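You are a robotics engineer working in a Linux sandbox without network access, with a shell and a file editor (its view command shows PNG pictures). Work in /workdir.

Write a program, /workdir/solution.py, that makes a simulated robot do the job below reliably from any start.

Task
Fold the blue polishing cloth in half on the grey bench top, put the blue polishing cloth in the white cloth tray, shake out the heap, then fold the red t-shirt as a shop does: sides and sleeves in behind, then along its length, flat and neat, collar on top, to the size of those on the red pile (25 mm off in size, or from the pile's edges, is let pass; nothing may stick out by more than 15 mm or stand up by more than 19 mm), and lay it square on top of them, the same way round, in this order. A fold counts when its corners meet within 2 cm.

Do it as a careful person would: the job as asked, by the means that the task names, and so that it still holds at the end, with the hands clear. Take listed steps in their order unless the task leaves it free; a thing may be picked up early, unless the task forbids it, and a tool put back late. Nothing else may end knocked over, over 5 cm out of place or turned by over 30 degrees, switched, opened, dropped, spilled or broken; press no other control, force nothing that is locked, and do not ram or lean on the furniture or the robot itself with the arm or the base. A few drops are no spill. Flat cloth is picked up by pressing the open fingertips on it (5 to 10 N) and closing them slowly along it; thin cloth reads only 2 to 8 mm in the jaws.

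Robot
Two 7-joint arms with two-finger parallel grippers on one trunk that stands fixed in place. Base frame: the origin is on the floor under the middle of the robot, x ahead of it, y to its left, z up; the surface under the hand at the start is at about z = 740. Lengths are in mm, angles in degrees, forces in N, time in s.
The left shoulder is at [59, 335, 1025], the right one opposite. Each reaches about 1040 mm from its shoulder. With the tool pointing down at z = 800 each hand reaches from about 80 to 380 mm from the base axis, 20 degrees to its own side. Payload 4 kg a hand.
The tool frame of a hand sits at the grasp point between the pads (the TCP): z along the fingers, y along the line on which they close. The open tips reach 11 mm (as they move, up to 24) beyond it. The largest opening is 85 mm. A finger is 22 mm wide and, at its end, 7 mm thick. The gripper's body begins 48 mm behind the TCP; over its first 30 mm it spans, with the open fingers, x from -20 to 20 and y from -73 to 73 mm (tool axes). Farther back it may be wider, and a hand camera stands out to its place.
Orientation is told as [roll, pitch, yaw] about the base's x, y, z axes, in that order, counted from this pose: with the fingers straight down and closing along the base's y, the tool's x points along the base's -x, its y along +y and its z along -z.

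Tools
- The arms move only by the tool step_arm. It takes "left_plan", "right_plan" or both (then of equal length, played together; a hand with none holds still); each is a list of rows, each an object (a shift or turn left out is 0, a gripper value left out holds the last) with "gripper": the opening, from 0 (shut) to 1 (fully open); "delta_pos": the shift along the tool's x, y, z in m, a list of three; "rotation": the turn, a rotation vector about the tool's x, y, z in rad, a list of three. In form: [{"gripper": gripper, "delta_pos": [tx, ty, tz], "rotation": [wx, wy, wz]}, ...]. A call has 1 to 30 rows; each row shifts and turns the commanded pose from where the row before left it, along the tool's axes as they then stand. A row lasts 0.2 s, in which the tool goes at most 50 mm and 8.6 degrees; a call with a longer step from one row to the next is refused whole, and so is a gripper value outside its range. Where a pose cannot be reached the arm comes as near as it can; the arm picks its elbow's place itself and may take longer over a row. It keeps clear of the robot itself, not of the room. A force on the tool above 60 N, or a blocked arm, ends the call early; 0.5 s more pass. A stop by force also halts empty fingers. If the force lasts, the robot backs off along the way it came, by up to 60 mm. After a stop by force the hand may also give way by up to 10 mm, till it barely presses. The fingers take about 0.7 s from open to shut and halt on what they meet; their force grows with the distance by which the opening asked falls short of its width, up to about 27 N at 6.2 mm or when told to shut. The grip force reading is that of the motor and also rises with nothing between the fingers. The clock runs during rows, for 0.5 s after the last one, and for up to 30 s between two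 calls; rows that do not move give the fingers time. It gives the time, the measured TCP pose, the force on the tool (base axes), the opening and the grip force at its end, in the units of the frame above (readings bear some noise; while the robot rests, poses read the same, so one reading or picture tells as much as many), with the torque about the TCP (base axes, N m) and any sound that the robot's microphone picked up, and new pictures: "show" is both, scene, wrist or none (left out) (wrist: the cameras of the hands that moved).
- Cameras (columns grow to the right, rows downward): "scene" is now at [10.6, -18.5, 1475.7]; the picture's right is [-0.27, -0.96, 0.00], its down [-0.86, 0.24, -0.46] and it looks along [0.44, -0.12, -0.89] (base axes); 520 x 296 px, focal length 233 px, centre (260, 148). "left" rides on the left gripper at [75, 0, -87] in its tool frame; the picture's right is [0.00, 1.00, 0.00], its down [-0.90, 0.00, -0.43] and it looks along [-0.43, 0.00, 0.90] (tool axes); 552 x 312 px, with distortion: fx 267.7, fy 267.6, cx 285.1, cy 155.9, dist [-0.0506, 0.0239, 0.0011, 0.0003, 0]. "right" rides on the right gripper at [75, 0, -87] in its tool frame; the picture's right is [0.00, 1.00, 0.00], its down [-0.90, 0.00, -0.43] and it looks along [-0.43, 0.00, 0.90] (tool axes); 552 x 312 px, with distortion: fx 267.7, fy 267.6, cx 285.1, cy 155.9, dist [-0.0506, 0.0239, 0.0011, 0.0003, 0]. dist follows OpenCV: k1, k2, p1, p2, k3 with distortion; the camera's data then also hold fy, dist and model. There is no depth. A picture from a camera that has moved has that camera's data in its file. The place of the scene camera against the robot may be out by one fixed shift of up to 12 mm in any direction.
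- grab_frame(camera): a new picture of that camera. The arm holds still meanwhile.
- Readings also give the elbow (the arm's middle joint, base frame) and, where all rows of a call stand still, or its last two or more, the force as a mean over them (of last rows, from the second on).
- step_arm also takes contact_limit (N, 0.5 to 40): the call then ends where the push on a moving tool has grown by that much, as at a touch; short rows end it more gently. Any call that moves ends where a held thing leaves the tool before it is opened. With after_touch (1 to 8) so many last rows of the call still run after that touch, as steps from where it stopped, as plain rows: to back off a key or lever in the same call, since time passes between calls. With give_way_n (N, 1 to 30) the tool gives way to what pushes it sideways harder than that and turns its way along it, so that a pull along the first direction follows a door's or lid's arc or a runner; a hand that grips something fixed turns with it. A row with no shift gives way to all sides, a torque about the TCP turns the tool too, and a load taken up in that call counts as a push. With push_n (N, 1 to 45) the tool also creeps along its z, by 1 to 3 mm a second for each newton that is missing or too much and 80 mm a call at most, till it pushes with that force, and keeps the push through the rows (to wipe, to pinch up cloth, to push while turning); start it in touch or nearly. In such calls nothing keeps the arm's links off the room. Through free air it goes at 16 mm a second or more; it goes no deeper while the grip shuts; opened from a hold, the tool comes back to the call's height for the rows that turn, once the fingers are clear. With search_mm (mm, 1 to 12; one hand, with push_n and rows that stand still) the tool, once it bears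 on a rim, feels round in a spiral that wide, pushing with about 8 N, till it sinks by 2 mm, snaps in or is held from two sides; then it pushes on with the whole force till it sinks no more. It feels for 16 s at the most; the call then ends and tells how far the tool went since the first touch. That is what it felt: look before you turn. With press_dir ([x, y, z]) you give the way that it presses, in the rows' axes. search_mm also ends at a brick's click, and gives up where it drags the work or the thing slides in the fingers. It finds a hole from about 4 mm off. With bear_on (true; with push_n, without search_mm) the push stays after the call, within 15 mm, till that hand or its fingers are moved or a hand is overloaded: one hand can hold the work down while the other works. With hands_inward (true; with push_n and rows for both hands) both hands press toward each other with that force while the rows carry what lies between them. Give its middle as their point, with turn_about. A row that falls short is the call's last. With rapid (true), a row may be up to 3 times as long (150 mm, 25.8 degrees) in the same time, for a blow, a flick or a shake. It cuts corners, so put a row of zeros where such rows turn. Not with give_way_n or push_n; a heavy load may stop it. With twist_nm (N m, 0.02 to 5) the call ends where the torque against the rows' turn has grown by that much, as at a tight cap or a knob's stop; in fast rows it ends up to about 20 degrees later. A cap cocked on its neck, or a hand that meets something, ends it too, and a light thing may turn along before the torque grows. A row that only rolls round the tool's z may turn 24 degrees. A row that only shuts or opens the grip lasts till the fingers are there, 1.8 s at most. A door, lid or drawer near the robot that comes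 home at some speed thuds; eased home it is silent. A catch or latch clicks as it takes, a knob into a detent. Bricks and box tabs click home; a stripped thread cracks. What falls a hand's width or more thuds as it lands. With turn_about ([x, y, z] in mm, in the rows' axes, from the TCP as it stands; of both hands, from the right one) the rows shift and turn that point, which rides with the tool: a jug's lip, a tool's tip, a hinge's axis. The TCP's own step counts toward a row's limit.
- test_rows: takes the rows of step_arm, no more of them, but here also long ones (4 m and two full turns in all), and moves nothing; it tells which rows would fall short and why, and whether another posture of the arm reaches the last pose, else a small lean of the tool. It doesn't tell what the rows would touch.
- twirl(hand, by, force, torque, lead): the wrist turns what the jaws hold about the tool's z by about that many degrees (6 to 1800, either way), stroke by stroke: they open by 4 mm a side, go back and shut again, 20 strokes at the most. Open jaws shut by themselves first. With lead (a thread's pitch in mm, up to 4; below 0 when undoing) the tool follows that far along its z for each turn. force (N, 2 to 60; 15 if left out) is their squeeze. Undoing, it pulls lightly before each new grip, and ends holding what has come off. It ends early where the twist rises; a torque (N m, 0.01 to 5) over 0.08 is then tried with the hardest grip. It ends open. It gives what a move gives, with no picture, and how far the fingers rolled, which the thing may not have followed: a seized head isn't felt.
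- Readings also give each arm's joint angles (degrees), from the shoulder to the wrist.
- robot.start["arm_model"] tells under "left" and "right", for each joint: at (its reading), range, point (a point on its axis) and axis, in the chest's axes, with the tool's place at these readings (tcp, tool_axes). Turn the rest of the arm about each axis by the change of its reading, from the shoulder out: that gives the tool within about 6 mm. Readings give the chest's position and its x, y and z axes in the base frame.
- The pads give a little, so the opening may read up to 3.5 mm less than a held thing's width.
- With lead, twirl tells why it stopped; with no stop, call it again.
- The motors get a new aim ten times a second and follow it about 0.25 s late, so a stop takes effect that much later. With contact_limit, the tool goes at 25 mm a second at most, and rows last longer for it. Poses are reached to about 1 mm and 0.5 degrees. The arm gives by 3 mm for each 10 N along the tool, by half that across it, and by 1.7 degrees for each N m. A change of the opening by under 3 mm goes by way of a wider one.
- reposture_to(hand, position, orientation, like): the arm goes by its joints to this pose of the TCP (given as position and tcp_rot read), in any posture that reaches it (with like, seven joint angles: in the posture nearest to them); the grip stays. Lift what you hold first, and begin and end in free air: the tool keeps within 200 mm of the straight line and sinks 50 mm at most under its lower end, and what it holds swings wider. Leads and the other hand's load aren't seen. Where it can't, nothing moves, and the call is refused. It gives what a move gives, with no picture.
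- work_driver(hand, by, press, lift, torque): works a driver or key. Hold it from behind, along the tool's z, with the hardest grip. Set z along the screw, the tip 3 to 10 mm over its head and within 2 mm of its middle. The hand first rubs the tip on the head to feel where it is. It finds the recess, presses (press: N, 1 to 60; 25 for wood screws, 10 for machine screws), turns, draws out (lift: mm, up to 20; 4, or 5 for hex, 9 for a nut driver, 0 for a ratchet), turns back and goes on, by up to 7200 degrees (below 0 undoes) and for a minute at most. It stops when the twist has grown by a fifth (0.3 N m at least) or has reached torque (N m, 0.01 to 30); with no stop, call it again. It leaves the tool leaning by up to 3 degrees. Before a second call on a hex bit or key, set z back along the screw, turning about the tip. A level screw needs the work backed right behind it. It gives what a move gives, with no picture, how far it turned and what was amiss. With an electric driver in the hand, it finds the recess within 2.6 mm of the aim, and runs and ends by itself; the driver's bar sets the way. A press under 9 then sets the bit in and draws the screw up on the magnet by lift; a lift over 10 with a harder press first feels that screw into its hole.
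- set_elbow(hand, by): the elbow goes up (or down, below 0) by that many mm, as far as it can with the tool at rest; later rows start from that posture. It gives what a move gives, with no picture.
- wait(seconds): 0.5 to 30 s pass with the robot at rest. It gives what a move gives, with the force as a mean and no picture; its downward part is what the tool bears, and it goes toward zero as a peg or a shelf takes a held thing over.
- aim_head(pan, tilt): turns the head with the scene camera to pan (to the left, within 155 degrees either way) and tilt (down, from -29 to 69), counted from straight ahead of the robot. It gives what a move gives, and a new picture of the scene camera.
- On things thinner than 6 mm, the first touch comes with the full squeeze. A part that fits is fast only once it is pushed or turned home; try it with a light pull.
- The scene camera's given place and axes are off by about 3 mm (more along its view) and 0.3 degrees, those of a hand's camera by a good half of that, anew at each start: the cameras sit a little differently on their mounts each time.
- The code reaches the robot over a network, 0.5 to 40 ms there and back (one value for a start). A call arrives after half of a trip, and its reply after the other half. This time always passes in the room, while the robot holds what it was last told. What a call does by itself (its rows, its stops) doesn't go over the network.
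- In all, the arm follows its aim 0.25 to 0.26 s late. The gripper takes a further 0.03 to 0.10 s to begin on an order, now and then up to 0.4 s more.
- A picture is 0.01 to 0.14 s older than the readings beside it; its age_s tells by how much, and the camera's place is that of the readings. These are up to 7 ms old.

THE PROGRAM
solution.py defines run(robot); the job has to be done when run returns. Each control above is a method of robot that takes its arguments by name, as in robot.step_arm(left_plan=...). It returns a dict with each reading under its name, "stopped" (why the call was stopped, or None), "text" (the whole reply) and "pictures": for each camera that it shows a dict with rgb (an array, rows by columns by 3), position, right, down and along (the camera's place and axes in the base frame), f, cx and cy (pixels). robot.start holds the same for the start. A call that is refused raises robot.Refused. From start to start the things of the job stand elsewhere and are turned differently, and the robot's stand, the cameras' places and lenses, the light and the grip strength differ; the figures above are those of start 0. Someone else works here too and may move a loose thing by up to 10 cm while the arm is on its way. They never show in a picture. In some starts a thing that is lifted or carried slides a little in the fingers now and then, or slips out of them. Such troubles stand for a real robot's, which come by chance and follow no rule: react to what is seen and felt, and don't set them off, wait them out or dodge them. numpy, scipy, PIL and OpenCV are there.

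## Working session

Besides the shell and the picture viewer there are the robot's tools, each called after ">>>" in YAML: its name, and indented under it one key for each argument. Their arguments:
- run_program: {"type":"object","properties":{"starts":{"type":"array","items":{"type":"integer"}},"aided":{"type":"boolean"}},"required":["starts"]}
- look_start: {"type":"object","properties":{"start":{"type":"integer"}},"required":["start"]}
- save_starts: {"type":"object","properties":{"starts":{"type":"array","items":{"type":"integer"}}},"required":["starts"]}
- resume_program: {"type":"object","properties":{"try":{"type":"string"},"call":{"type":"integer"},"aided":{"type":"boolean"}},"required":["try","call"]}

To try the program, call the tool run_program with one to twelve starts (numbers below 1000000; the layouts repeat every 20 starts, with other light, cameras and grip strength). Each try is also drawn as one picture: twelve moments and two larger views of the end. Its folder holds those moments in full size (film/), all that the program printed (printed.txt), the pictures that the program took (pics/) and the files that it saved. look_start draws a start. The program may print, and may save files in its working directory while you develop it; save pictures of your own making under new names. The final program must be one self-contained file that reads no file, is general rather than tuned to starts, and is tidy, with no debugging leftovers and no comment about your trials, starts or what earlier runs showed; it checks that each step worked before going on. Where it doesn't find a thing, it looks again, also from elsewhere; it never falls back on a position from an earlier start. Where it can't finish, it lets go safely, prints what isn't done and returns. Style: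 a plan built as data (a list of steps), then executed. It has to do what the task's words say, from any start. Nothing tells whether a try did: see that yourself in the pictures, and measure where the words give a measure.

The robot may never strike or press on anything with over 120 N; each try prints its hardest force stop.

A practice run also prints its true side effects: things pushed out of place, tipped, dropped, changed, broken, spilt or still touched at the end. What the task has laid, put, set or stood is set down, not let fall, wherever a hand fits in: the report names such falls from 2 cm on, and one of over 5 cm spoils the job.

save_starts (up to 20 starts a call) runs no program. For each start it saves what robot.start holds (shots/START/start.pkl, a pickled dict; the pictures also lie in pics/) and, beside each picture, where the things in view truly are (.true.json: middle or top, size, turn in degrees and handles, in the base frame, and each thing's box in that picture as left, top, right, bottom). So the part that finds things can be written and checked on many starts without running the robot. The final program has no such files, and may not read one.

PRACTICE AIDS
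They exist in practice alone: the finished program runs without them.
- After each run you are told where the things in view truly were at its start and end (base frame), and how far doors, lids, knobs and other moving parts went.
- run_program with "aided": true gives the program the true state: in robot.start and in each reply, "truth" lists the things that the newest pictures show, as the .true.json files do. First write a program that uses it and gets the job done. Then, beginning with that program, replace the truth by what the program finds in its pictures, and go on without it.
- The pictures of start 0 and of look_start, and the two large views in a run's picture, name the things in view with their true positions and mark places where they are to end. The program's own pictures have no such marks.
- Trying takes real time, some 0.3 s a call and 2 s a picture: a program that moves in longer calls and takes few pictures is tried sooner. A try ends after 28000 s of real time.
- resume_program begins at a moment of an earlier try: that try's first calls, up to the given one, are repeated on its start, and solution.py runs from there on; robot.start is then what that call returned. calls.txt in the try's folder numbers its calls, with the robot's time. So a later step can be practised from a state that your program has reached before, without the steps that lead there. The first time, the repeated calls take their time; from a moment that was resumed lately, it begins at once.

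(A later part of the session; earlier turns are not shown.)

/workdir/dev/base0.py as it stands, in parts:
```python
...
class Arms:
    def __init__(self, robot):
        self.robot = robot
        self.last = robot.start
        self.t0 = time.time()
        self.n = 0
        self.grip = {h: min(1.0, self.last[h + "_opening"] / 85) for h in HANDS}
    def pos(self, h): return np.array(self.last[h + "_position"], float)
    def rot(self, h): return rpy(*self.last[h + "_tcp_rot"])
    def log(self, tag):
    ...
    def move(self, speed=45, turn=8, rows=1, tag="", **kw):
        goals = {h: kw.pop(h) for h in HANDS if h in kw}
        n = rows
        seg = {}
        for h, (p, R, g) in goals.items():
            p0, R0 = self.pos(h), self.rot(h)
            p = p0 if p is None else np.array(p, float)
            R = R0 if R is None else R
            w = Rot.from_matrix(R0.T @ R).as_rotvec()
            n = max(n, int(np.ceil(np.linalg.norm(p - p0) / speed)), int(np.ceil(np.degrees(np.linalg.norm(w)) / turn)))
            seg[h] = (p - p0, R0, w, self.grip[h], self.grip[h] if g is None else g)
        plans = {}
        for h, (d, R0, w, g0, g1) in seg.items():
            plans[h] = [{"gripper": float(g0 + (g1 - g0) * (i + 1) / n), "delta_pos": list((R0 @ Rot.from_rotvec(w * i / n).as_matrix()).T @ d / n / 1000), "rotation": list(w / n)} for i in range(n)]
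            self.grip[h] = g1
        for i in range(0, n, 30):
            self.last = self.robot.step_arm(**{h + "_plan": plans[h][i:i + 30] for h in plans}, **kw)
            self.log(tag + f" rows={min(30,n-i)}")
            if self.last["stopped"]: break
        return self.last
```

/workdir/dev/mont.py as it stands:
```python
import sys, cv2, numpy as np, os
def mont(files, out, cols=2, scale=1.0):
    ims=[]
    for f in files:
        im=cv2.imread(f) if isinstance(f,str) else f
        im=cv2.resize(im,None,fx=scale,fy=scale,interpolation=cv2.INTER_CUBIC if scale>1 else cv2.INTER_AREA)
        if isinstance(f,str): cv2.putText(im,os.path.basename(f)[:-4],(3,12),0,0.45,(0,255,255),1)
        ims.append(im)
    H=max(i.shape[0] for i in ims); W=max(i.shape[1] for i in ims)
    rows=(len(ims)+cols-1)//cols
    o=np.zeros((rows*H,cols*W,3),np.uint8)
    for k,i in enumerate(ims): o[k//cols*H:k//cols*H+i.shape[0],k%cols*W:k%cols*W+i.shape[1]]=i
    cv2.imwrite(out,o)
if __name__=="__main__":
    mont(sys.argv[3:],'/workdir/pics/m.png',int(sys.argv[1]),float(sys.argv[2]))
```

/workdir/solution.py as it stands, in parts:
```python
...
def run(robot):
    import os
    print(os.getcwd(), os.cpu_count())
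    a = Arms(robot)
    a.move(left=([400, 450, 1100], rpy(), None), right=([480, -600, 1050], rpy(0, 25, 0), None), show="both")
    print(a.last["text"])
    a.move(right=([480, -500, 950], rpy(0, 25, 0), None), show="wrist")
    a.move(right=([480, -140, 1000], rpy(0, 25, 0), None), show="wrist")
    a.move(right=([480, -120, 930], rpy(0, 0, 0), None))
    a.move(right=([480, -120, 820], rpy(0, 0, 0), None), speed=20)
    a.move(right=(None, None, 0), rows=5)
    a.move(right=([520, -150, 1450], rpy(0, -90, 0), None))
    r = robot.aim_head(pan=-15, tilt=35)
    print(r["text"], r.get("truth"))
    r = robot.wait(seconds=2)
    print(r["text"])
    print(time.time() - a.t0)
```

View /workdir/pics/m.png

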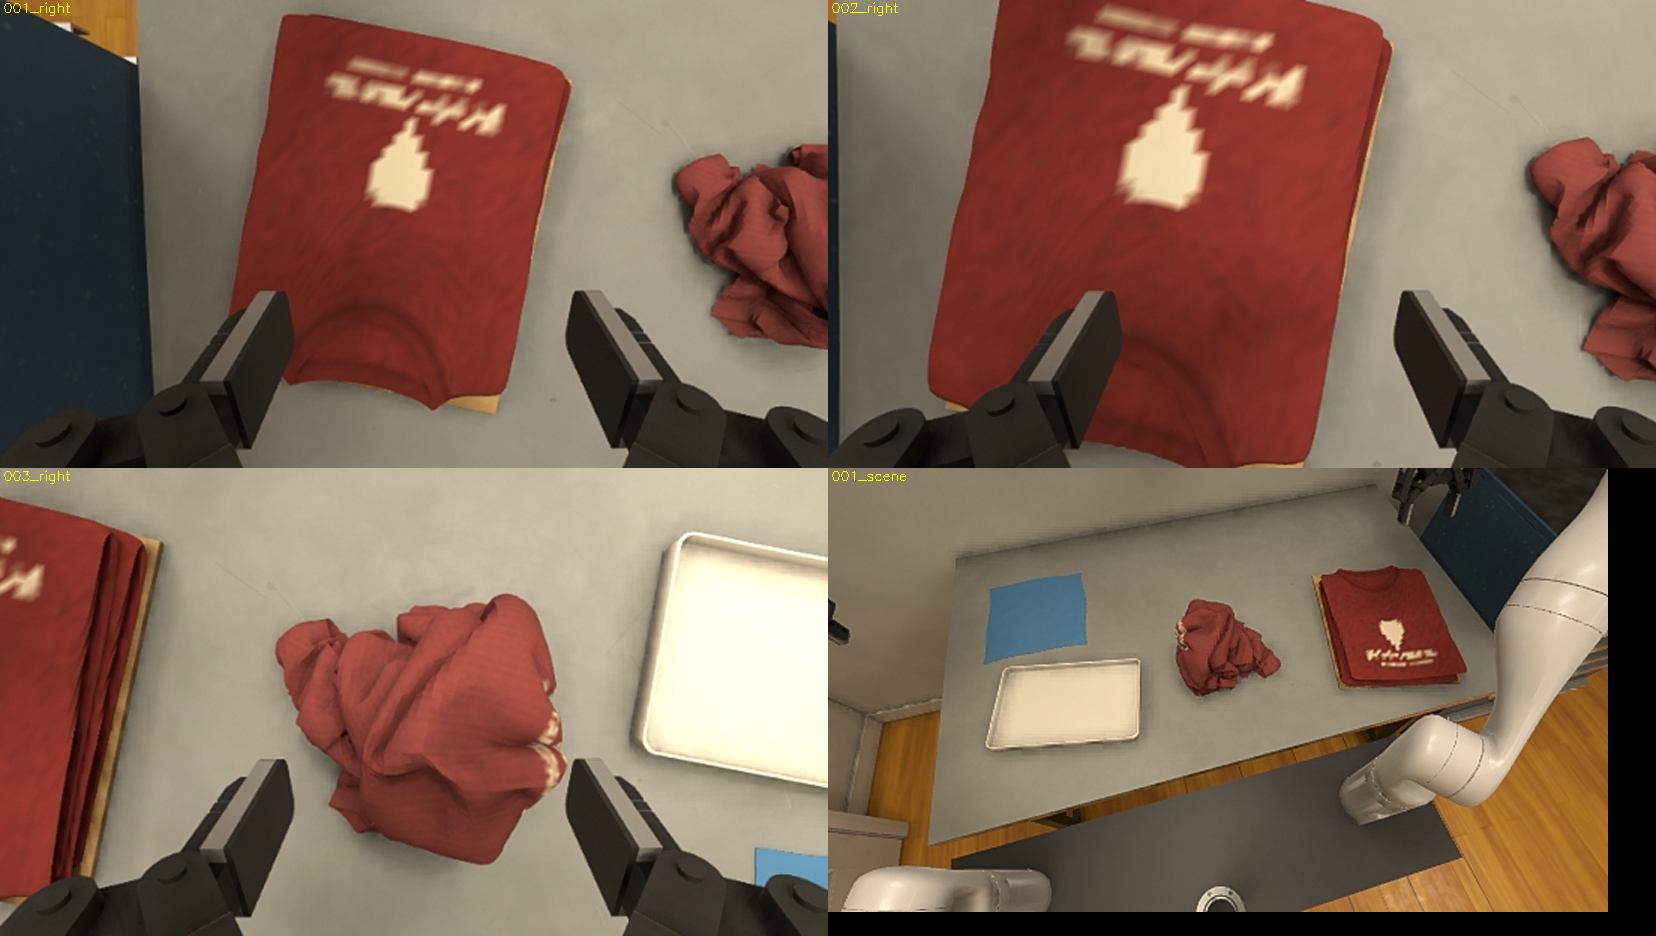

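```bash
cd /workdir && cat > dev/lib.py <<'EOF'
import time, os, pickle
import numpy as np
import cv2
from scipy.spatial.transform import Rotation as Rot

HANDS = ("left", "right")
SIDE = {"left": 1.0, "right": -1.0}
OTHER = {"left": "right", "right": "left"}
DOWN = np.diag([-1.0, 1.0, -1.0])
UP = np.array([0.0, 0.0, 1.0])

def vec(*v): return np.array(v, float)
def unit(v): return np.asarray(v, float) / max(np.linalg.norm(v), 1e-9)
def from_rpy(a): return Rot.from_euler("xyz", a, degrees=True).as_matrix() @ DOWN
def to_rpy(R): return [float(v) for v in Rot.from_matrix(R @ DOWN).as_euler("xyz", degrees=True)]
def aim(az=0.0, tilt=0.0, spin=0.0):
    return Rot.from_euler("ZYZ", [az, -tilt, 180 + spin], degrees=True).as_matrix() @ DOWN

class Chain:
    def __init__(self, start, hand):
        m = start["arm_model"][hand]
        o = vec(*start["chest position"])
        self.q0 = np.radians(m["at"]); self.lim = np.radians(m["range"])
        self.points = np.array(m["point"]) + o
        self.axes = np.array([unit(a) for a in m["axis"]])
        self.tcp = np.array(m["tcp"]) + o
        self.R = np.array(m["tool_axes"]).T
        self.shoulder = vec(self.points[0][0], self.points[0][1], self.points[1][2])
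    def fk(self, q):
        turns = Rot.from_rotvec(self.axes * (q - self.q0)[:, None]).as_matrix()
        R, t = np.eye(3), np.zeros(3)
        P, A = [], []
        for T, p, a in zip(turns, self.points, self.axes):
            P.append(R @ p + t); A.append(R @ a)
            t = t + R @ (p - T @ p); R = R @ T
        return R @ self.tcp + t, R @ self.R, np.array(P), np.array(A)
    def ik(self, p, R, q, steps=60):
        q = np.array(q, float)
        for _ in range(steps):
            p1, R1, P, A = self.fk(q)
            e = np.r_[(p - p1) / 300, Rot.from_matrix(R @ R1.T).as_rotvec()]
            if np.linalg.norm(e) < 1e-3: break
            J = np.vstack([np.cross(A, p1 - P).T / 300, A.T])
            dq = J.T @ np.linalg.solve(J @ J.T + 2e-3 * np.eye(6), e)
            q = np.clip(q + dq * min(1, 0.4 / max(np.abs(dq).max(), 1e-9)), self.lim[:, 0] + 0.02, self.lim[:, 1] - 0.02)
        return q, np.linalg.norm(e)

class Arms:
    def __init__(self, robot):
        self.robot = robot
        self.last = robot.start
        self.t0 = time.time()
        self.n = 0
        self.grip = {h: (0.0 if self.last[h + "_finger_force"] > 10 else min(1.0, self.last[h + "_opening"] / 85)) for h in HANDS}
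        self.shoulder = {h: vec(60, 330 * SIDE[h], 1025) for h in HANDS}
        self.truth = None
    def pos(self, h): return np.array(self.last[h + "_position"], float)
    def rot(self, h): return from_rpy(self.last[h + "_tcp_rot"])
    def az(self, h, p):
        d = np.asarray(p[:2]) - self.shoulder[h][:2]
        return np.degrees(np.arctan2(d[1], d[0]))
    def call(self, name, tag="", hands=HANDS, **kw):
        r = getattr(self.robot, name)(**kw)
        self.n += 1
        if r.get("truth"): self.truth = {t["name"]: t for t in r["truth"]}
        if "left_position" in r:
            self.last = r
            print(f"[{self.n} {time.time()-self.t0:.0f}s t={r['t']}] {name} {tag} {r['stopped'] or ''}", *[f"\n    {h[0]} {r[h+'_position']} F{r[h+'_wrist_force']} o{r[h+'_opening']} j{[round(v) for v in r[h+'_joint angles']]}" for h in hands],
              *["\n    ! " + l for l in r["text"].split("\n") if not l.startswith(("left_", "right_", "t:", "chest", "head", "pictures")) and "allow a turn" not in l], flush=True)
        return r
    def path(self, legs, tag="", **kw):
        hands = [h for h in HANDS if any(h in leg for leg in legs)]
        cur = {h: (self.pos(h), self.rot(h), self.grip[h]) for h in hands}
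        plans = {h: [] for h in hands}
        for leg in legs:
            n = leg.get("rows", 1)
            goal = {}
            for h in hands:
                g = tuple(leg.get(h, ())) + (None,) * 3
                goal[h] = tuple(c if v is None else v for c, v in zip(cur[h], g))
                w = Rot.from_matrix(cur[h][1].T @ goal[h][1]).magnitude()
                n = max(n, int(np.ceil(np.linalg.norm(goal[h][0] - cur[h][0]) / leg.get("speed", 48))), int(np.ceil(np.degrees(w) / leg.get("turn", 8.4))))
            for h in hands:
                (p0, R0, g0), (p1, R1, g1) = cur[h], goal[h]
                w = Rot.from_matrix(R0.T @ R1).as_rotvec()
                for i in range(n):
                    R = R0 @ Rot.from_rotvec(w * i / n).as_matrix()
                    plans[h].append({"gripper": float(np.clip(g0 + (g1 - g0) * (i + 1) / n, 0, 1)), "delta_pos": (R.T @ (p1 - p0) / n / 1000).tolist(), "rotation": (w / n).tolist()})
                cur[h] = (np.array(p1, float), R1, g1)
        N = len(plans[hands[0]])
        for i in range(0, N, 30):
            r = self.call("step_arm", f"{tag} rows={min(30, N-i)}", hands, **{h + "_plan": plans[h][i:i + 30] for h in hands}, **{k: v for k, v in kw.items() if k != "show" or i + 30 >= N})
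            for h in hands: self.grip[h] = plans[h][i:i + 30][-1]["gripper"]
            if r["stopped"]: break
        return r
    def move(self, tag="", **kw):
        leg = {k: kw.pop(k) for k in ("left", "right", "speed", "turn", "rows") if k in kw}
        return self.path([leg], tag, **kw)
    def repost(self, h, p, R, like=None):
        s = SIDE[h]
        kw = {} if like is None else {"like": [float(v) for v in like]}
        return self.call("reposture_to", "", [h], hand=h, position=[float(v) for v in p], orientation=to_rpy(R), **kw)
    def pic(self, cam):
        r = self.call("grab_frame", cam, [], camera=cam)
        return r["pictures"][cam]
    def head(self, pan, tilt):
        return self.call("aim_head", "", [], pan=pan, tilt=tilt)["pictures"]["scene"]
    def wait(self, s):
        return self.call("wait", "", seconds=s)
def start_no():
    import re
    m = re.search(r"start(\d+)", os.getcwd())
    return int(m.group(1)) if m else 0
EOF
cat > dev/k1.py <<'EOF'
from lib import *
s=pickle.load(open('../shots/0/start.pkl','rb'))
for h in HANDS:
    c=Chain(s,h); sg=SIDE[h]
    q=np.radians([0,15,0,86,0,80,0])
    print(h,c.fk(q)[0].round(),to_rpy(c.fk(q)[1]))
    def az(p): return np.degrees(np.arctan2(p[1]-330*sg,p[0]-60))
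    for p,t,da in [((450,300*sg,1080),0,0),((420,60*sg,1700),90,0),((420,60*sg,1400),70,0),((420,-60*sg,880),90,0),((420,-60*sg,880),60,0),((420,-60*sg,1100),90,0),((420,150*sg,880),70,-60*sg),((420,-60*sg,880),70,-40*sg),((300,70*sg,880),60,0)]:
        p=vec(*p)
        q1,e=c.ik(p,aim(az(p)+da,t),q)
        print(p,t,da,np.degrees(q1).round(),round(e,3),c.fk(q1)[2][3].round())
EOF
cd dev && python3 k1.py
```

```text
left [ 472.  329. 1062.] [0.004180759817072811, -0.9970237863946751, -179.99746369135875]
[ 450.  300. 1080.] 0 0 [ 3. 11. -2. 88.  0. 81. -0.] 0.0 [ 141.  332. 1438.]
[ 420.   60. 1700.] 90 0 [  2.  -6. -23.  40. -15.  55.   6.] 0.0 [  16.  337. 1443.]
[ 420.   60. 1400.] 70 0 [ 13. -20. -12.  94. -23.  38.  19.] 0.0 [ -84.  368. 1418.]
[420. -60. 880.] 90 0 [  36.   77.  -12.  142.   10. -116.   18.] 0.259 [ 393.   92. 1122.]
[420. -60. 880.] 60 0 [ 29.  43. -25. 141.  -9. -62.  19.] 0.0 [ 313.  199. 1334.]
[ 420.  -60. 1100.] 90 0 [ 63.  24.  21. 144.   3. -81.  -9.] 0.116 [ 144.  178. 1408.]
[420. 150. 880.] 70 -60.0 [-27.  51. -12. 123. -70.  64. 170.] 0.0 [ 347.  480. 1293.]
[420. -60. 880.] 70 -40.0 [   8.   50.  -10.  123. -105.   60.  174.] 0.017 [ 380.  288. 1294.]
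[300.  70. 880.] 60 0 [  54.   56.   16.  144.   11. -116.   -4.] 0.979 [ 272.   50. 1256.]
right [ 472. -329. 1062.] [-0.0023974079107684783, -1.0082833242526825, 179.99410721846067]
[ 450. -300. 1080.] 0 0 [ 3. 11. -2. 88.  0. 81. -0.] 0.0 [ 141. -332. 1438.]
[ 420.  -60. 1700.] 90 0 [  2.  -6. -23.  40. -15.  55.   6.] 0.0 [  16. -337. 1443.]
[ 420.  -60. 1400.] 70 0 [ 13. -20. -12.  94. -23.  38.  19.] 0.0 [ -84. -368. 1418.]
[420.  60. 880.] 90 0 [  36.   77.  -12.  142.   10. -116.   18.] 0.256 [ 394.  -93. 1122.]
[420.  60. 880.] 60 0 [ 29.  43. -25. 141.  -9. -62.  19.] 0.0 [ 313. -199. 1334.]
[ 420.   60. 1100.] 90 0 [ 63.  24.  21. 144.   3. -81.  -9.] 0.114 [ 144. -178. 1408.]
[ 420. -150.  880.] 70 60.0 [-27.  51. -12. 123. -70.  64. 170.] 0.0 [ 347. -480. 1293.]
[420.  60. 880.] 70 40.0 [   8.   50.  -10.  123. -105.   60.  174.] 0.017 [ 380. -288. 1294.]
[300. -70. 880.] 60 0 [  54.   56.   16.  144.   11. -116.   -4.] 0.979 [ 272.  -49. 1256.]
```

```bash
cd /workdir && cat > dev/e2.py <<'EOF'

def hang_pose(a, h, z=1700):
    p = vec(470, 70 * SIDE[h] - 20, z)
    return p, aim(a.az(h, p), 85)

def shake(a, hands, amp=90, n=2):
    legs = []
    for _ in range(n):
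        legs += [{**{h: (a.pos(h) - amp * UP,) for h in hands}, "speed": 150}, {**{h: (a.pos(h),) for h in hands}, "speed": 150}]
    a.path(legs, "shake", rapid=True)

def run(robot):
    a = Arms(robot)
    for h in HANDS:
        a.repost(h, vec(450, 330 * SIDE[h], 1120), aim(0, 25), like=[0, 10, 0, 90, 0, 60, 0])
    a.head(-15, 55)
    c = vec(*a.truth["red t-shirt"]["centre"]); c[2] = a.truth["red t-shirt"]["top_z"] - 55
    h = "right"
    R = aim(a.az(h, c), 0)
    a.path([{h: (c + 120 * UP, R)}, {h: (c,), "speed": 30}, {h: (None, None, 0)}])
    a.path([{h: (c + 300 * UP,)}, {h: hang_pose(a, h, 1600)}])
    for k in range(3):
        o = OTHER[h]
        shake(a, [h])
        top = a.pos(h)
        az = a.az(o, top)
        d = vec(np.cos(np.radians(az)), np.sin(np.radians(az)), 0)
        a.head(0, 35)
        t = a.truth["red t-shirt"]; print(t)
        a.move(**{o: (vec(520, 330 * SIDE[o], 1200), aim(az, 70), 1)}, show="both")
        t = a.truth["red t-shirt"]; print(t)
        tip = min((vec(*p) for p in t["own_corners"]), key=lambda p: p[2])
        R = aim(a.az(o, tip), 60)
        g = tip + 22 * UP
        a.path([{o: (g - 110 * R[:, 2] - 60 * d, R)}], show="wrist")
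        a.path([{o: (g - 50 * d, R), "speed": 30}, {o: (g + 5 * d, R), "speed": 30}, {o: (None, None, 0)}], show="wrist")
        p, Rh = hang_pose(a, o)
        away = vec(560, 330 * SIDE[h], 1450)
        a.path([{h: (away, aim(a.az(h, away), 60)), o: (vec(p[0], p[1], 1400), aim(a.az(o, p), 60))}, {o: (p, Rh)}, {h: (None, None, 1)}])
        h = o
    a.head(0, 35)
    print(a.truth["red t-shirt"])
EOF
cat dev/lib.py dev/e2.py > solution.py
```

```text
(no output)
```

>>> run_program:
  starts: [0,2,4,6]
  aided: true

```text
start 0: the program ran to its end; ended at 95 s after 24 calls; force stops 0; side effects: none; picture: runs/004_start0/film.png
truly, at the start (base frame, mm): blue polishing cloth middle [722.0, 288.0, 741.0], its own corners [[594.0, 419.0, 742.0], [589.0, 169.0, 741.0], [842.0, 162.0, 741.0], [846.0, 412.0, 741.0]], 100% lying open; grey bench top top [598.0, -165.0, 740.0], turned -90.0 degrees; white cloth tray top [427.0, 221.0, 744.0], turned -101.0 degrees; red t-shirt middle [462.0, -133.0, 784.0], its own corners (two of the hem, then the upper outer ends) [[368.0, -140.0, 743.0], [472.0, -114.0, 742.0], [381.0, -258.0, 752.0], [393.0, -73.0, 741.0]], the middle of its top edge [571.0, -164.0, 744.0], 12% lying open; white cloth tray middle [427.0, 221.0, 752.0], turned -101.0 degrees
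truly, at the end (base frame, mm): blue polishing cloth middle [722.0, 288.0, 741.0], its own corners [[594.0, 419.0, 742.0], [589.0, 169.0, 741.0], [842.0, 162.0, 741.0], [846.0, 412.0, 741.0]], 100% lying open; grey bench top top [598.0, -165.0, 740.0], turned -90.0 degrees; white cloth tray top [427.0, 221.0, 744.0], turned -101.0 degrees; red t-shirt middle [595.0, 325.0, 798.0], its own corners (two of the hem, then the upper outer ends) [[501.0, 378.0, 743.0], [530.0, 339.0, 746.0], [593.0, 370.0, 741.0], [635.0, 351.0, 906.0]], the middle of its top edge [650.0, 352.0, 788.0], 12% lying open
d one
[17 388s t=75.5] step_arm  rows=15  
    l [556.4, 337.7, 1455.7] F[0.7, 0.5, -0.1] o85.0 j[-44, -6, -33, 64, -13, 61, 8] 
    r [464.6, -64.8, 1684.3] F[1.6, -0.6, -0.2] o0.0 j[-106, -18, -51, 26, -89, 82, 16] 
    ! stops so far: 3
[18 398s t=79.5] step_arm shake rows=4  
    r [464.2, -66.0, 1687.9] F[-0.7, -0.7, -0.3] o0.0 j[-109, -17, -54, 23, -88, 82, 15] 
    ! stops so far: 3
[19 399s t=80.5] aim_head   
    ! stops so far: 3
{'name': 'red t-shirt', 'centre': [595.0, 325.0, 798.0], 'corners': [[630.0, 224.0, 801.0], [699.0, 330.0, 749.0], [580.0, 458.0, 742.0], [472.0, 236.0, 755.0]], 'top_z': 907.0, 'own_corners': [[501.0, 378.0, 743.0], [530.0, 339.0, 746.0], [593.0, 370.0, 741.0], [635.0, 351.0, 906.0]], 'lies_open': 0.12, 'neck': [650.0, 352.0, 788.0]}
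[20 401s t=83.0] step_arm  rows=6  
    l [516.5, 327.6, 1201.8] F[-0.2, -0.9, 0.0] o85.0 j[-34, 5, 6, 111, -75, 76, 113] 
    ! stops so far: 3
{'name': 'red t-shirt', 'centre': [595.0, 325.0, 798.0], 'corners': [[630.0, 224.0, 801.0], [699.0, 330.0, 749.0], [580.0, 458.0, 742.0], [472.0, 236.0, 755.0]], 'top_z': 907.0, 'own_corners': [[501.0, 378.0, 743.0], [530.0, 339.0, 746.0], [593.0, 370.0, 741.0], [635.0, 351.0, 906.0]], 'lies_open': 0.12, 'neck': [650.0, 352.0, 788.0]}
[21 403s t=85.3] step_arm  rows=9  
    l [485.4, 371.2, 1007.2] F[-0.3, 0.7, 0.0] o85.0 j[-52, 15, -13, 145, -110, 53, 159] 
    ! left hand out of reach, approached as far as the arm can: row 5 (row 5: joint 4 at its end (1 is at the shoulder); short by 20.0 mm and 2.0 degrees) 
    ! stops so far: 3
[22 405s t=87.4] step_arm  rows=12  
    l [491.4, 374.2, 988.8] F[-0.8, 0.6, -0.2] o85.0 j[-76, 25, -47, 145, -125, 39, 175] 
    ! left hand out of reach, approached as far as the arm can: row 1 (row 1: joint 4, 7 at its end (1 is at the shoulder); short by 11.0 mm and 1.0 degrees) 
    ! stops so far: 3
[23 409s t=93.5] step_arm  rows=19  
    l [469.5, 49.3, 1701.3] F[0.8, -0.2, 0.8] o0.1 j[-127, -15, -75, 13, -88, 81, 8] 
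    r [561.7, -328.9, 1447.2] F[-0.5, -0.4, -0.1] o85.1 j[-115, -27, -49, 64, -69, 85, 35] 
    ! stops so far: 3
[24 410s t=94.6] aim_head   
    ! stops so far: 3
{'name': 'red t-shirt', 'centre': [595.0, 325.0, 798.0], 'corners': [[630.0, 224.0, 801.0], [699.0, 330.0, 749.0], [580.0, 458.0, 742.0], [472.0, 236.0, 755.0]], 'top_z': 907.0, 'own_corners': [[501.0, 378.0, 743.0], [530.0, 339.0, 746.0], [593.0, 370.0, 741.0], [635.0, 351.0, 906.0]], 'lies_open': 0.12, 'neck': [650.0, 352.0, 788.0]}

start 2: the program ran to its end; ended at 98 s after 24 calls; force stops 0; side effects: sl tee is still touched; picture: runs/004_start2/film.png
truly, at the start (base frame, mm): blue polishing cloth middle [722.0, 288.0, 741.0], its own corners [[594.0, 419.0, 742.0], [589.0, 169.0, 741.0], [842.0, 162.0, 741.0], [846.0, 412.0, 741.0]], 100% lying open; grey bench top top [598.0, -165.0, 740.0], turned -90.0 degrees; white cloth tray top [421.0, 247.0, 744.0], turned -107.0 degrees; red t-shirt middle [477.0, -154.0, 794.0], its own corners (two of the hem, then the upper outer ends) [[560.0, -193.0, 742.0], [535.0, -175.0, 742.0], [566.0, -105.0, 766.0], [555.0, -113.0, 741.0]], the middle of its top edge [448.0, -144.0, 827.0], 10% lying open; white cloth tray middle [421.0, 247.0, 752.0], turned -107.0 degrees
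truly, at the end (base frame, mm): blue polishing cloth middle [722.0, 288.0, 741.0], its own corners [[594.0, 419.0, 742.0], [589.0, 169.0, 741.0], [842.0, 162.0, 741.0], [846.0, 412.0, 741.0]], 100% lying open; grey bench top top [598.0, -165.0, 740.0], turned -90.0 degrees; white cloth tray top [421.0, 247.0, 744.0], turned -107.0 degrees; red t-shirt middle [497.0, 22.0, 1240.0], its own corners (two of the hem, then the upper outer ends) [[477.0, 126.0, 1255.0], [495.0, 39.0, 1704.0], [488.0, -30.0, 1148.0], [573.0, 27.0, 921.0]], the middle of its top edge [428.0, -36.0, 1003.0], 10% lying open
0.4, -0.4] o85.2 j[-63, -26, -60, 145, -111, 45, 115]
[16 288s t=70.3] step_arm  rows=8  
    r [558.5, -37.1, 996.0] F[0.0, 0.6, 0.6] o0.1 j[-101, -44, -101, 127, -129, 53, 110]
[17 322s t=75.9] step_arm  rows=17  
    l [558.2, 332.2, 1447.7] F[-0.1, -0.3, -1.0] o85.3 j[-93, -16, -56, 64, -42, 70, 26] 
    r [470.1, -91.3, 1699.8] F[-0.1, -1.2, 0.2] o0.1 j[-110, -11, -80, 22, -64, 76, 12]
[18 352s t=84.0] step_arm shake rows=4  
    r [469.1, -91.9, 1697.4] F[0.3, 0.4, -0.4] o0.1 j[-106, -11, -80, 23, -60, 75, 13]
[19 356s t=85.0] aim_head  
{'name': 'red t-shirt', 'centre': [566.0, 294.0, 991.0], 'corners': [[501.0, 199.0, 890.0], [669.0, 217.0, 890.0], [626.0, 380.0, 981.0], [468.0, 409.0, 755.0]], 'top_z': 1460.0, 'own_corners': [[623.0, 376.0, 993.0], [585.0, 295.0, 1447.0], [530.0, 249.0, 894.0], [632.0, 274.0, 742.0]], 'lies_open': 0.11, 'neck': [474.0, 351.0, 754.0]}
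[20 367s t=87.3] step_arm  rows=6  
    l [521.6, 330.2, 1201.1] F[-0.1, 0.7, 0.6] o85.3 j[-64, 9, -29, 108, -72, 73, 112]
{'name': 'red t-shirt', 'centre': [517.0, 288.0, 835.0], 'corners': [[553.0, 170.0, 749.0], [666.0, 307.0, 747.0], [508.0, 439.0, 741.0], [415.0, 235.0, 771.0]], 'top_z': 1216.0, 'own_corners': [[583.0, 351.0, 818.0], [511.0, 294.0, 1202.0], [487.0, 254.0, 747.0], [632.0, 274.0, 742.0]], 'lies_open': 0.13, 'neck': [477.0, 353.0, 746.0]}
[21 380s t=89.8] step_arm  rows=8  
    l [507.0, 327.5, 982.0] F[-0.1, -0.8, -0.1] o85.3 j[-57, 24, -35, 145, -128, 44, 175] 
    ! left hand out of reach, approached as far as the arm can: row 5 (row 5: joint 4, 7 at its end (1 is at the shoulder); short by 19.0 mm and 2.0 degrees)
[22 384s t=90.6] step_arm  rows=11  
    l [512.0, 327.9, 973.9] F[0.1, 0.4, 0.4] o85.3 j[-51, 24, -29, 145, -129, 46, 175] 
    ! left hand out of reach, approached as far as the arm can: row 1 (row 1: joint 4, 7 at its end (1 is at the shoulder); short by 20.0 mm and 2.0 degrees)
[23 412s t=96.8] step_arm  rows=19  
    l [467.8, 48.5, 1699.5] F[-0.3, 0.1, -1.5] o1.7 j[-119, -14, -77, 17, -79, 79, 10] 
    r [559.2, -329.8, 1451.8] F[-0.8, -0.5, 0.8] o85.2 j[-92, -15, -58, 63, -40, 69, 23]
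[24 415s t=97.8] aim_head  
{'name': 'red t-shirt', 'centre': [497.0, 22.0, 1240.0], 'corners': [[519.0, -86.0, 1147.0], [620.0, 2.0, 1185.0], [480.0, 131.0, 1244.0], [367.0, 68.0, 958.0]], 'top_z': 1715.0, 'own_corners': [[477.0, 126.0, 1255.0], [495.0, 39.0, 1704.0], [488.0, -30.0, 1148.0], [573.0, 28.0, 921.0]], 'lies_open': 0.1, 'neck': [428.0, -36.0, 1003.0]}

start 4: the program ran to its end; ended at 97 s after 24 calls; force stops 0; side effects: none; picture: runs/004_start4/film.png
truly, at the start (base frame, mm): blue polishing cloth middle [722.0, 288.0, 741.0], its own corners [[594.0, 419.0, 742.0], [589.0, 169.0, 741.0], [842.0, 162.0, 741.0], [846.0, 412.0, 741.0]], 100% lying open; white cloth tray top [350.0, 286.0, 744.0], turned -81.0 degrees; red t-shirt middle [462.0, -157.0, 794.0], its own corners (two of the hem, then the upper outer ends) [[380.0, -118.0, 742.0], [405.0, -136.0, 742.0], [374.0, -205.0, 766.0], [385.0, -198.0, 741.0]], the middle of its top edge [492.0, -167.0, 827.0], 10% lying open; white cloth tray middle [350.0, 286.0, 752.0], turned -81.0 degrees
truly, at the end (base frame, mm): blue polishing cloth middle [722.0, 288.0, 741.0], its own corners [[594.0, 419.0, 742.0], [589.0, 170.0, 741.0], [842.0, 162.0, 741.0], [846.0, 412.0, 741.0]], 100% lying open; grey bench top top [598.0, -165.0, 740.0], turned -90.0 degrees; red t-shirt middle [599.0, 321.0, 779.0], its own corners (two of the hem, then the upper outer ends) [[667.0, 431.0, 748.0], [770.0, 388.0, 743.0], [583.0, 314.0, 757.0], [588.0, 205.0, 741.0]], the middle of its top edge [476.0, 288.0, 749.0], 14% lying open
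2, 145, 72, -53, -50] 
    ! right hand out of reach, approached as far as the arm can: row 3 (row 3: joint 4 at its end (1 is at the shoulder); short by 29.0 mm and 1.0 degrees)
[17 301s t=71.2] step_arm  rows=17  
    l [557.8, 330.0, 1451.6] F[0.8, 0.5, 0.0] o85.1 j[-9, -5, -7, 64, -2, 61, 1] 
    r [468.3, -91.8, 1701.8] F[-0.6, -1.0, -0.3] o0.0 j[-112, -12, -71, 22, 106, -78, -167]
[18 311s t=78.6] step_arm shake rows=4  
    r [469.1, -92.8, 1699.5] F[-0.2, 0.4, 0.1] o0.0 j[-110, -12, -72, 22, 108, -78, -167]
[19 313s t=79.6] aim_head  
{'name': 'red t-shirt', 'centre': [599.0, 321.0, 779.0], 'corners': [[572.0, 178.0, 752.0], [772.0, 400.0, 756.0], [662.0, 444.0, 756.0], [475.0, 354.0, 780.0]], 'top_z': 864.0, 'own_corners': [[667.0, 431.0, 748.0], [770.0, 388.0, 743.0], [583.0, 314.0, 757.0], [588.0, 205.0, 741.0]], 'lies_open': 0.14, 'neck': [476.0, 288.0, 749.0]}
[20 315s t=81.9] step_arm  rows=6  
    l [518.7, 328.5, 1198.5] F[-0.6, -0.8, -0.8] o85.1 j[74, -32, 86, 112, -45, 44, 93]
{'name': 'red t-shirt', 'centre': [599.0, 321.0, 779.0], 'corners': [[572.0, 178.0, 752.0], [772.0, 400.0, 756.0], [662.0, 444.0, 756.0], [475.0, 354.0, 780.0]], 'top_z': 864.0, 'own_corners': [[667.0, 431.0, 748.0], [770.0, 388.0, 743.0], [583.0, 314.0, 757.0], [588.0, 205.0, 741.0]], 'lies_open': 0.14, 'neck': [476.0, 288.0, 749.0]}
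[21 317s t=84.1] step_arm  rows=9  
    l [487.9, 301.5, 1019.6] F[-0.7, -0.1, -0.4] o85.1 j[90, -60, 78, 145, -48, -23, 101] 
    ! left hand out of reach, approached as far as the arm can: row 5 (row 5: joint 4 at its end (1 is at the shoulder); short by 32.0 mm and 3.0 degrees)
[22 320s t=88.6] step_arm  rows=13  
    l [493.2, 298.5, 1002.6] F[-0.4, -0.1, 0.3] o85.1 j[142, -111, 10, 145, -79, -117, 140] 
    ! left hand out of reach, approached as far as the arm can: row 1 (row 1: joint 4, 6 at its end (1 is at the shoulder); short by 10.0 mm and 1.0 degrees)
[23 325s t=95.8] step_arm  rows=18  
    l [470.9, 46.8, 1698.2] F[-0.8, -0.8, -0.8] o0.0 j[174, -12, 96, 21, -133, -71, 173] 
    r [558.2, -328.2, 1451.7] F[0.8, 0.0, 0.0] o85.3 j[-100, -19, -56, 63, 130, -74, -152]
[24 326s t=96.8] aim_head  
{'name': 'red t-shirt', 'centre': [599.0, 321.0, 779.0], 'corners': [[572.0, 178.0, 752.0], [772.0, 400.0, 756.0], [662.0, 444.0, 756.0], [475.0, 354.0, 780.0]], 'top_z': 864.0, 'own_corners': [[667.0, 431.0, 748.0], [770.0, 388.0, 743.0], [583.0, 314.0, 757.0], [588.0, 205.0, 741.0]], 'lies_open': 0.14, 'neck': [476.0, 288.0, 749.0]}

start 6: the program ran to its end; ended at 94 s after 24 calls; force stops 0; side effects: sl tee is still touched; picture: runs/004_start6/film.png
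truly, at the start (base frame, mm): blue polishing cloth middle [722.0, 288.0, 741.0], its own corners [[594.0, 419.0, 742.0], [589.0, 169.0, 741.0], [842.0, 162.0, 741.0], [846.0, 412.0, 741.0]], 100% lying open; grey bench top top [598.0, -165.0, 740.0], turned -90.0 degrees; white cloth tray top [439.0, 267.0, 744.0], turned -94.0 degrees; red t-shirt middle [478.0, -178.0, 784.0], its own corners (two of the hem, then the upper outer ends) [[572.0, -170.0, 743.0], [468.0, -196.0, 742.0], [559.0, -53.0, 752.0], [547.0, -237.0, 741.0]], the middle of its top edge [369.0, -146.0, 744.0], 12% lying open; white cloth tray middle [439.0, 267.0, 752.0], turned -94.0 degrees
truly, at the end (base frame, mm): blue polishing cloth middle [722.0, 288.0, 741.0], its own corners [[594.0, 419.0, 742.0], [589.0, 169.0, 741.0], [842.0, 162.0, 741.0], [846.0, 412.0, 741.0]], 100% lying open; grey bench top top [598.0, -165.0, 740.0], turned -90.0 degrees; white cloth tray top [439.0, 267.0, 744.0], turned -94.0 degrees; red t-shirt middle [524.0, 20.0, 1545.0], its own corners (two of the hem, then the upper outer ends) [[429.0, -6.0, 1364.0], [511.0, -1.0, 1672.0], [516.0, 25.0, 1692.0], [575.0, -35.0, 1261.0]], the middle of its top edge [469.0, -41.0, 1534.0], 9% lying open
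.2] o84.9 j[89, -60, 79, 145, -46, -26, 98] 
    ! right hand out of reach, approached as far as the arm can: row 5 (row 5: joint 4 at its end (1 is at the shoulder); short by 31.0 mm and 3.0 degrees)
[16 265s t=62.5] step_arm  rows=12  
    r [506.6, -331.8, 996.6] F[0.0, 0.3, 0.2] o84.9 j[139, -112, 13, 145, -74, -117, 141] 
    ! right hand out of reach, approached as far as the arm can: row 1 (row 1: joint 4, 6 at its end (1 is at the shoulder); short by 8.0 mm and 1.0 degrees)
[17 268s t=67.6] step_arm  rows=18  
    l [559.2, 330.6, 1451.5] F[0.2, -0.5, -0.6] o84.9 j[-38, -5, -30, 63, -9, 62, 6] 
    r [472.6, -90.7, 1700.0] F[-0.5, -0.1, -0.2] o0.0 j[172, -17, 54, 23, -89, -81, 168]
[18 272s t=73.2] step_arm shake rows=4  
    r [472.6, -90.8, 1699.8] F[0.2, 0.2, 0.5] o0.0 j[171, -17, 56, 23, -92, -80, 167]
[19 273s t=74.2] aim_head  
{'name': 'red t-shirt', 'centre': [674.0, -316.0, 765.0], 'corners': [[542.0, -420.0, 746.0], [873.0, -316.0, 754.0], [812.0, -209.0, 760.0], [491.0, -301.0, 745.0]], 'top_z': 822.0, 'own_corners': [[632.0, -391.0, 751.0], [627.0, -341.0, 746.0], [618.0, -284.0, 741.0], [514.0, -295.0, 772.0]], 'lies_open': 0.21, 'neck': [620.0, -365.0, 742.0]}
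[20 275s t=76.7] step_arm  rows=6  
    l [516.6, 328.2, 1200.2] F[-0.9, -0.1, 0.4] o84.9 j[-31, 6, 9, 111, -75, 78, 114]
{'name': 'red t-shirt', 'centre': [674.0, -316.0, 765.0], 'corners': [[542.0, -420.0, 746.0], [873.0, -316.0, 754.0], [812.0, -209.0, 760.0], [491.0, -301.0, 745.0]], 'top_z': 822.0, 'own_corners': [[632.0, -391.0, 751.0], [627.0, -341.0, 746.0], [618.0, -284.0, 741.0], [514.0, -295.0, 772.0]], 'lies_open': 0.21, 'neck': [620.0, -365.0, 742.0]}
[21 279s t=80.1] step_arm  rows=14  
    l [512.0, -170.6, 819.5] F[-0.3, -0.2, -0.3] o84.9 j[71, 58, 34, 115, -165, 51, 144]
[22 311s t=84.8] step_arm  rows=7  
    l [621.4, -289.5, 766.4] F[-0.2, -1.6, 7.0] o10.7 j[64, 72, 30, 78, -161, 30, 136]
[23 381s t=93.4] step_arm  rows=24  
    l [471.4, 42.5, 1699.2] F[0.3, -0.4, -1.2] o10.5 j[64, 13, 92, 14, -65, 78, 7] 
    r [560.1, -329.8, 1450.3] F[0.1, 0.5, 0.0] o85.3 j[130, -37, 38, 66, -89, -101, 142]
[24 388s t=94.4] aim_head  
{'name': 'red t-shirt', 'centre': [524.0, 20.0, 1545.0], 'corners': [[487.0, -102.0, 1493.0], [610.0, -49.0, 1272.0], [563.0, 127.0, 1567.0], [425.0, 2.0, 1355.0]], 'top_z': 1739.0, 'own_corners': [[429.0, -6.0, 1364.0], [511.0, -1.0, 1672.0], [516.0, 25.0, 1692.0], [575.0, -35.0, 1261.0]], 'lies_open': 0.09, 'neck': [469.0, -41.0, 1534.0]}
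```

```bash
cd /workdir; ls -la --time-style=full-iso runs/*/solution.py runs/*/printed.txt
```

```text
-rw-r--r-- 1 agent agent 5485 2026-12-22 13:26:07.256496063 +0000 runs/003_start0/printed.txt
-rw-r--r-- 1 agent agent 2823 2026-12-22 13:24:49.808328984 +0000 runs/003_start0/solution.py
-rw-r--r-- 1 agent agent 6428 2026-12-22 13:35:24.748519577 +0000 runs/004_start0/printed.txt
-rw-r--r-- 1 agent agent 7650 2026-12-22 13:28:34.332378756 +0000 runs/004_start0/solution.py
-rw-r--r-- 1 agent agent 5605 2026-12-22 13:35:32.292519895 +0000 runs/004_start2/printed.txt
-rw-r--r-- 1 agent agent 7650 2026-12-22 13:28:36.173463553 +0000 runs/004_start2/solution.py
-rw-r--r-- 1 agent agent 5742 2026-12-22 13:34:02.588516112 +0000 runs/004_start4/printed.txt
-rw-r--r-- 1 agent agent 7650 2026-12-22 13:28:35.953955066 +0000 runs/004_start4/solution.py
-rw-r--r-- 1 agent agent 5692 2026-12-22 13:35:03.492518680 +0000 runs/004_start6/printed.txt
-rw-r--r-- 1 agent agent 7650 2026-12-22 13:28:34.968149121 +0000 runs/004_start6/solution.py
```

```bash
cd /workdir; head -c 4300 runs/004_start0/printed.txt | sed "s/'corners'.*'top_z'/'top_z'/"; cd runs/004_start0/pics; ls *.png | tr '\n' ' '; python3 /workdir/dev/mont.py 3 1 $(ls *.png | tail -n +5 | head -12)
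```

```text
[1 4s t=9.0] reposture_to   
    l [449.9, 330.1, 1119.7] F[0.0, 0.3, -0.2] o85.5 j[-13, -7, -11, 105, -3, 57, 3]
[2 7s t=16.4] reposture_to   
    r [450.3, -330.3, 1120.4] F[0.2, -0.4, 0.4] o85.2 j[-11, -7, -9, 104, -2, 58, 3]
[3 8s t=17.5] aim_head  
[4 33s t=22.8] step_arm  rows=11  
    r [461.9, -133.5, 828.0] F[-0.2, 0.3, -0.1] o11.7 j[14, 36, -18, 103, 16, 43, -15]
[5 63s t=26.9] step_arm  rows=18  
    r [473.2, -90.4, 1601.3] F[1.0, 0.1, -1.1] o11.7 j[4, -11, -15, 63, -17, 44, 11]
[6 82s t=29.8] step_arm shake rows=4  
    r [466.5, -89.1, 1599.3] F[-0.3, 0.0, -1.5] o11.7 j[2, -12, -16, 64, -20, 44, 12]
[7 89s t=31.0] aim_head  
{'name': 'red t-shirt', 'centre': [501.0, -47.0, 1458.0], 'top_z': 1646.0, 'own_corners': [[484.0, -69.0, 1333.0], [498.0, -49.0, 1442.0], [492.0, -45.0, 1303.0], [414.0, 5.0, 1242.0]], 'lies_open': 0.07, 'neck': [516.0, -20.0, 1305.0]}
[8 107s t=33.8] step_arm  rows=8  
    l [519.9, 330.5, 1200.4] F[-0.8, 0.1, 0.7] o85.5 j[-8, 7, 35, 110, -76, 82, 114]
{'name': 'red t-shirt', 'centre': [501.0, -47.0, 1458.0], 'top_z': 1646.0, 'own_corners': [[484.0, -68.0, 1333.0], [498.0, -48.0, 1442.0], [492.0, -45.0, 1303.0], [415.0, 10.0, 1243.0]], 'lies_open': 0.07, 'neck': [517.0, -20.0, 1305.0]}
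[9 120s t=35.9] step_arm  rows=7  
    l [303.4, 114.7, 1316.9] F[-0.1, 0.4, -0.1] o85.5 j[-12, -37, -8, 106, -47, 67, 46]
[10 144s t=40.2] step_arm  rows=7  
    l [417.9, 5.8, 1267.7] F[-0.3, -0.2, 0.0] o3.3 j[-22, -20, -40, 105, -49, 40, 43]
[11 190s t=46.0] step_arm  rows=15  
    l [476.9, 47.5, 1695.0] F[2.5, -6.5, -6.8] o3.4 j[16, 13, -61, 14, 44, 74, -5] 
    r [562.7, -326.4, 1456.1] F[-1.6, 6.3, 5.0] o85.5 j[-10, -5, -9, 63, -3, 61, 1]
[12 282s t=60.0] step_arm shake rows=4  
    l [476.6, 49.3, 1694.0] F[1.7, -7.4, -6.3] o3.4 j[12, 12, -59, 16, 39, 72, -5]
[13 289s t=61.1] aim_head  
{'name': 'red t-shirt', 'centre': [527.0, -85.0, 1365.0], 'top_z': 1716.0, 'own_corners': [[494.0, -101.0, 1215.0], [497.0, -206.0, 1055.0], [558.0, -46.0, 1090.0], [475.0, 52.0, 1668.0]], 'lies_open': 0.13, 'neck': [551.0, 74.0, 1419.0]}
[14 302s t=62.9] step_arm  rows=6 stopped in row 5 (left hand): the arm was blocked; the commanded pose is now the measured one 
    r [535.6, -317.7, 1322.8] F[-1.4, 8.8, 10.4] o85.5 j[33, -16, 43, 100, -40, 43, 53] 
    ! stops so far: 1 
    ! stopped in row 5 (left hand): the arm was blocked; the commanded pose is now the measured one
{'name': 'red t-shirt', 'centre': [504.0, -76.0, 1267.0], 'top_z': 1639.0, 'own_corners': [[461.0, -88.0, 1118.0], [441.0, -171.0, 942.0], [504.0, -24.0, 999.0], [470.0, 51.0, 1596.0]], 'lies_open': 0.14, 'neck': [553.0, 76.0, 1335.0]}
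[15 311s t=64.4] step_arm  rows=9 stopped in row 6 (left hand): the arm was blocked; the commanded pose is now the measured one 
    r [447.9, -289.2, 1210.5] F[0.6, 10.9, 13.3] o85.5 j[29, -30, 32, 127, -38, 25, 54] 
    ! stops so far: 2 
    ! stopped in row 6 (left hand): the arm was blocked; the commanded pose is now the measured one
[16 339s t=70.0] step_arm  rows=12 stopped in row 5 (left hand): the arm was blocked; the commanded pose is now the measured one 
    r [430.5, -245.6, 1112.7] F[2.3, 12.1, 17.6] o85.5 j[-85, -27, -38, 143, -88, 75, 108] 
    ! right hand out of reach, approached as far as the arm can: row 5 (row 5: joint 4 at its end (1 is at the shoulder); short by 21.0 mm and 0.0 degrees) 
    ! stops so far: 3 
    ! stopped in row 5 (left hand): the arm was blocked; the commanded pose is now the measured one
[17 388s t=75.5] step_arm  rows=15  
    l [556.4, 337.7, 1455.7] F[0.7, 0.5, -0.1] o85.0 j[-44, -6, -33, 64, -13, 61, 8] 
    r [464.6, -64.8, 1684.3] F[1.6, -0.6, -0.2] o0.0 j[-106, -18, -51, 26, -89, 82, 16] 
    ! stops so far: 3
[18 398s t=79.5] step_arm shake rows=4  
    r [464.2, -66.0, 1687.9] F[-0.7, -0.7, -0.3] o0.0 j[-109, -17, -54, 23, -88, 82, 15] 
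 000_left.png 000_right.png 000_scene.png 005_scene.png 011_scene.png 012_left.png 012_scene.png 013_left.png 014_left.png 020_scene.png 021_right.png 021_scene.png 022_right.png 023_right.png 028_scene.png 029_left.png 029_scene.png 030_left.png 031_left.png 034_scene.png 
```

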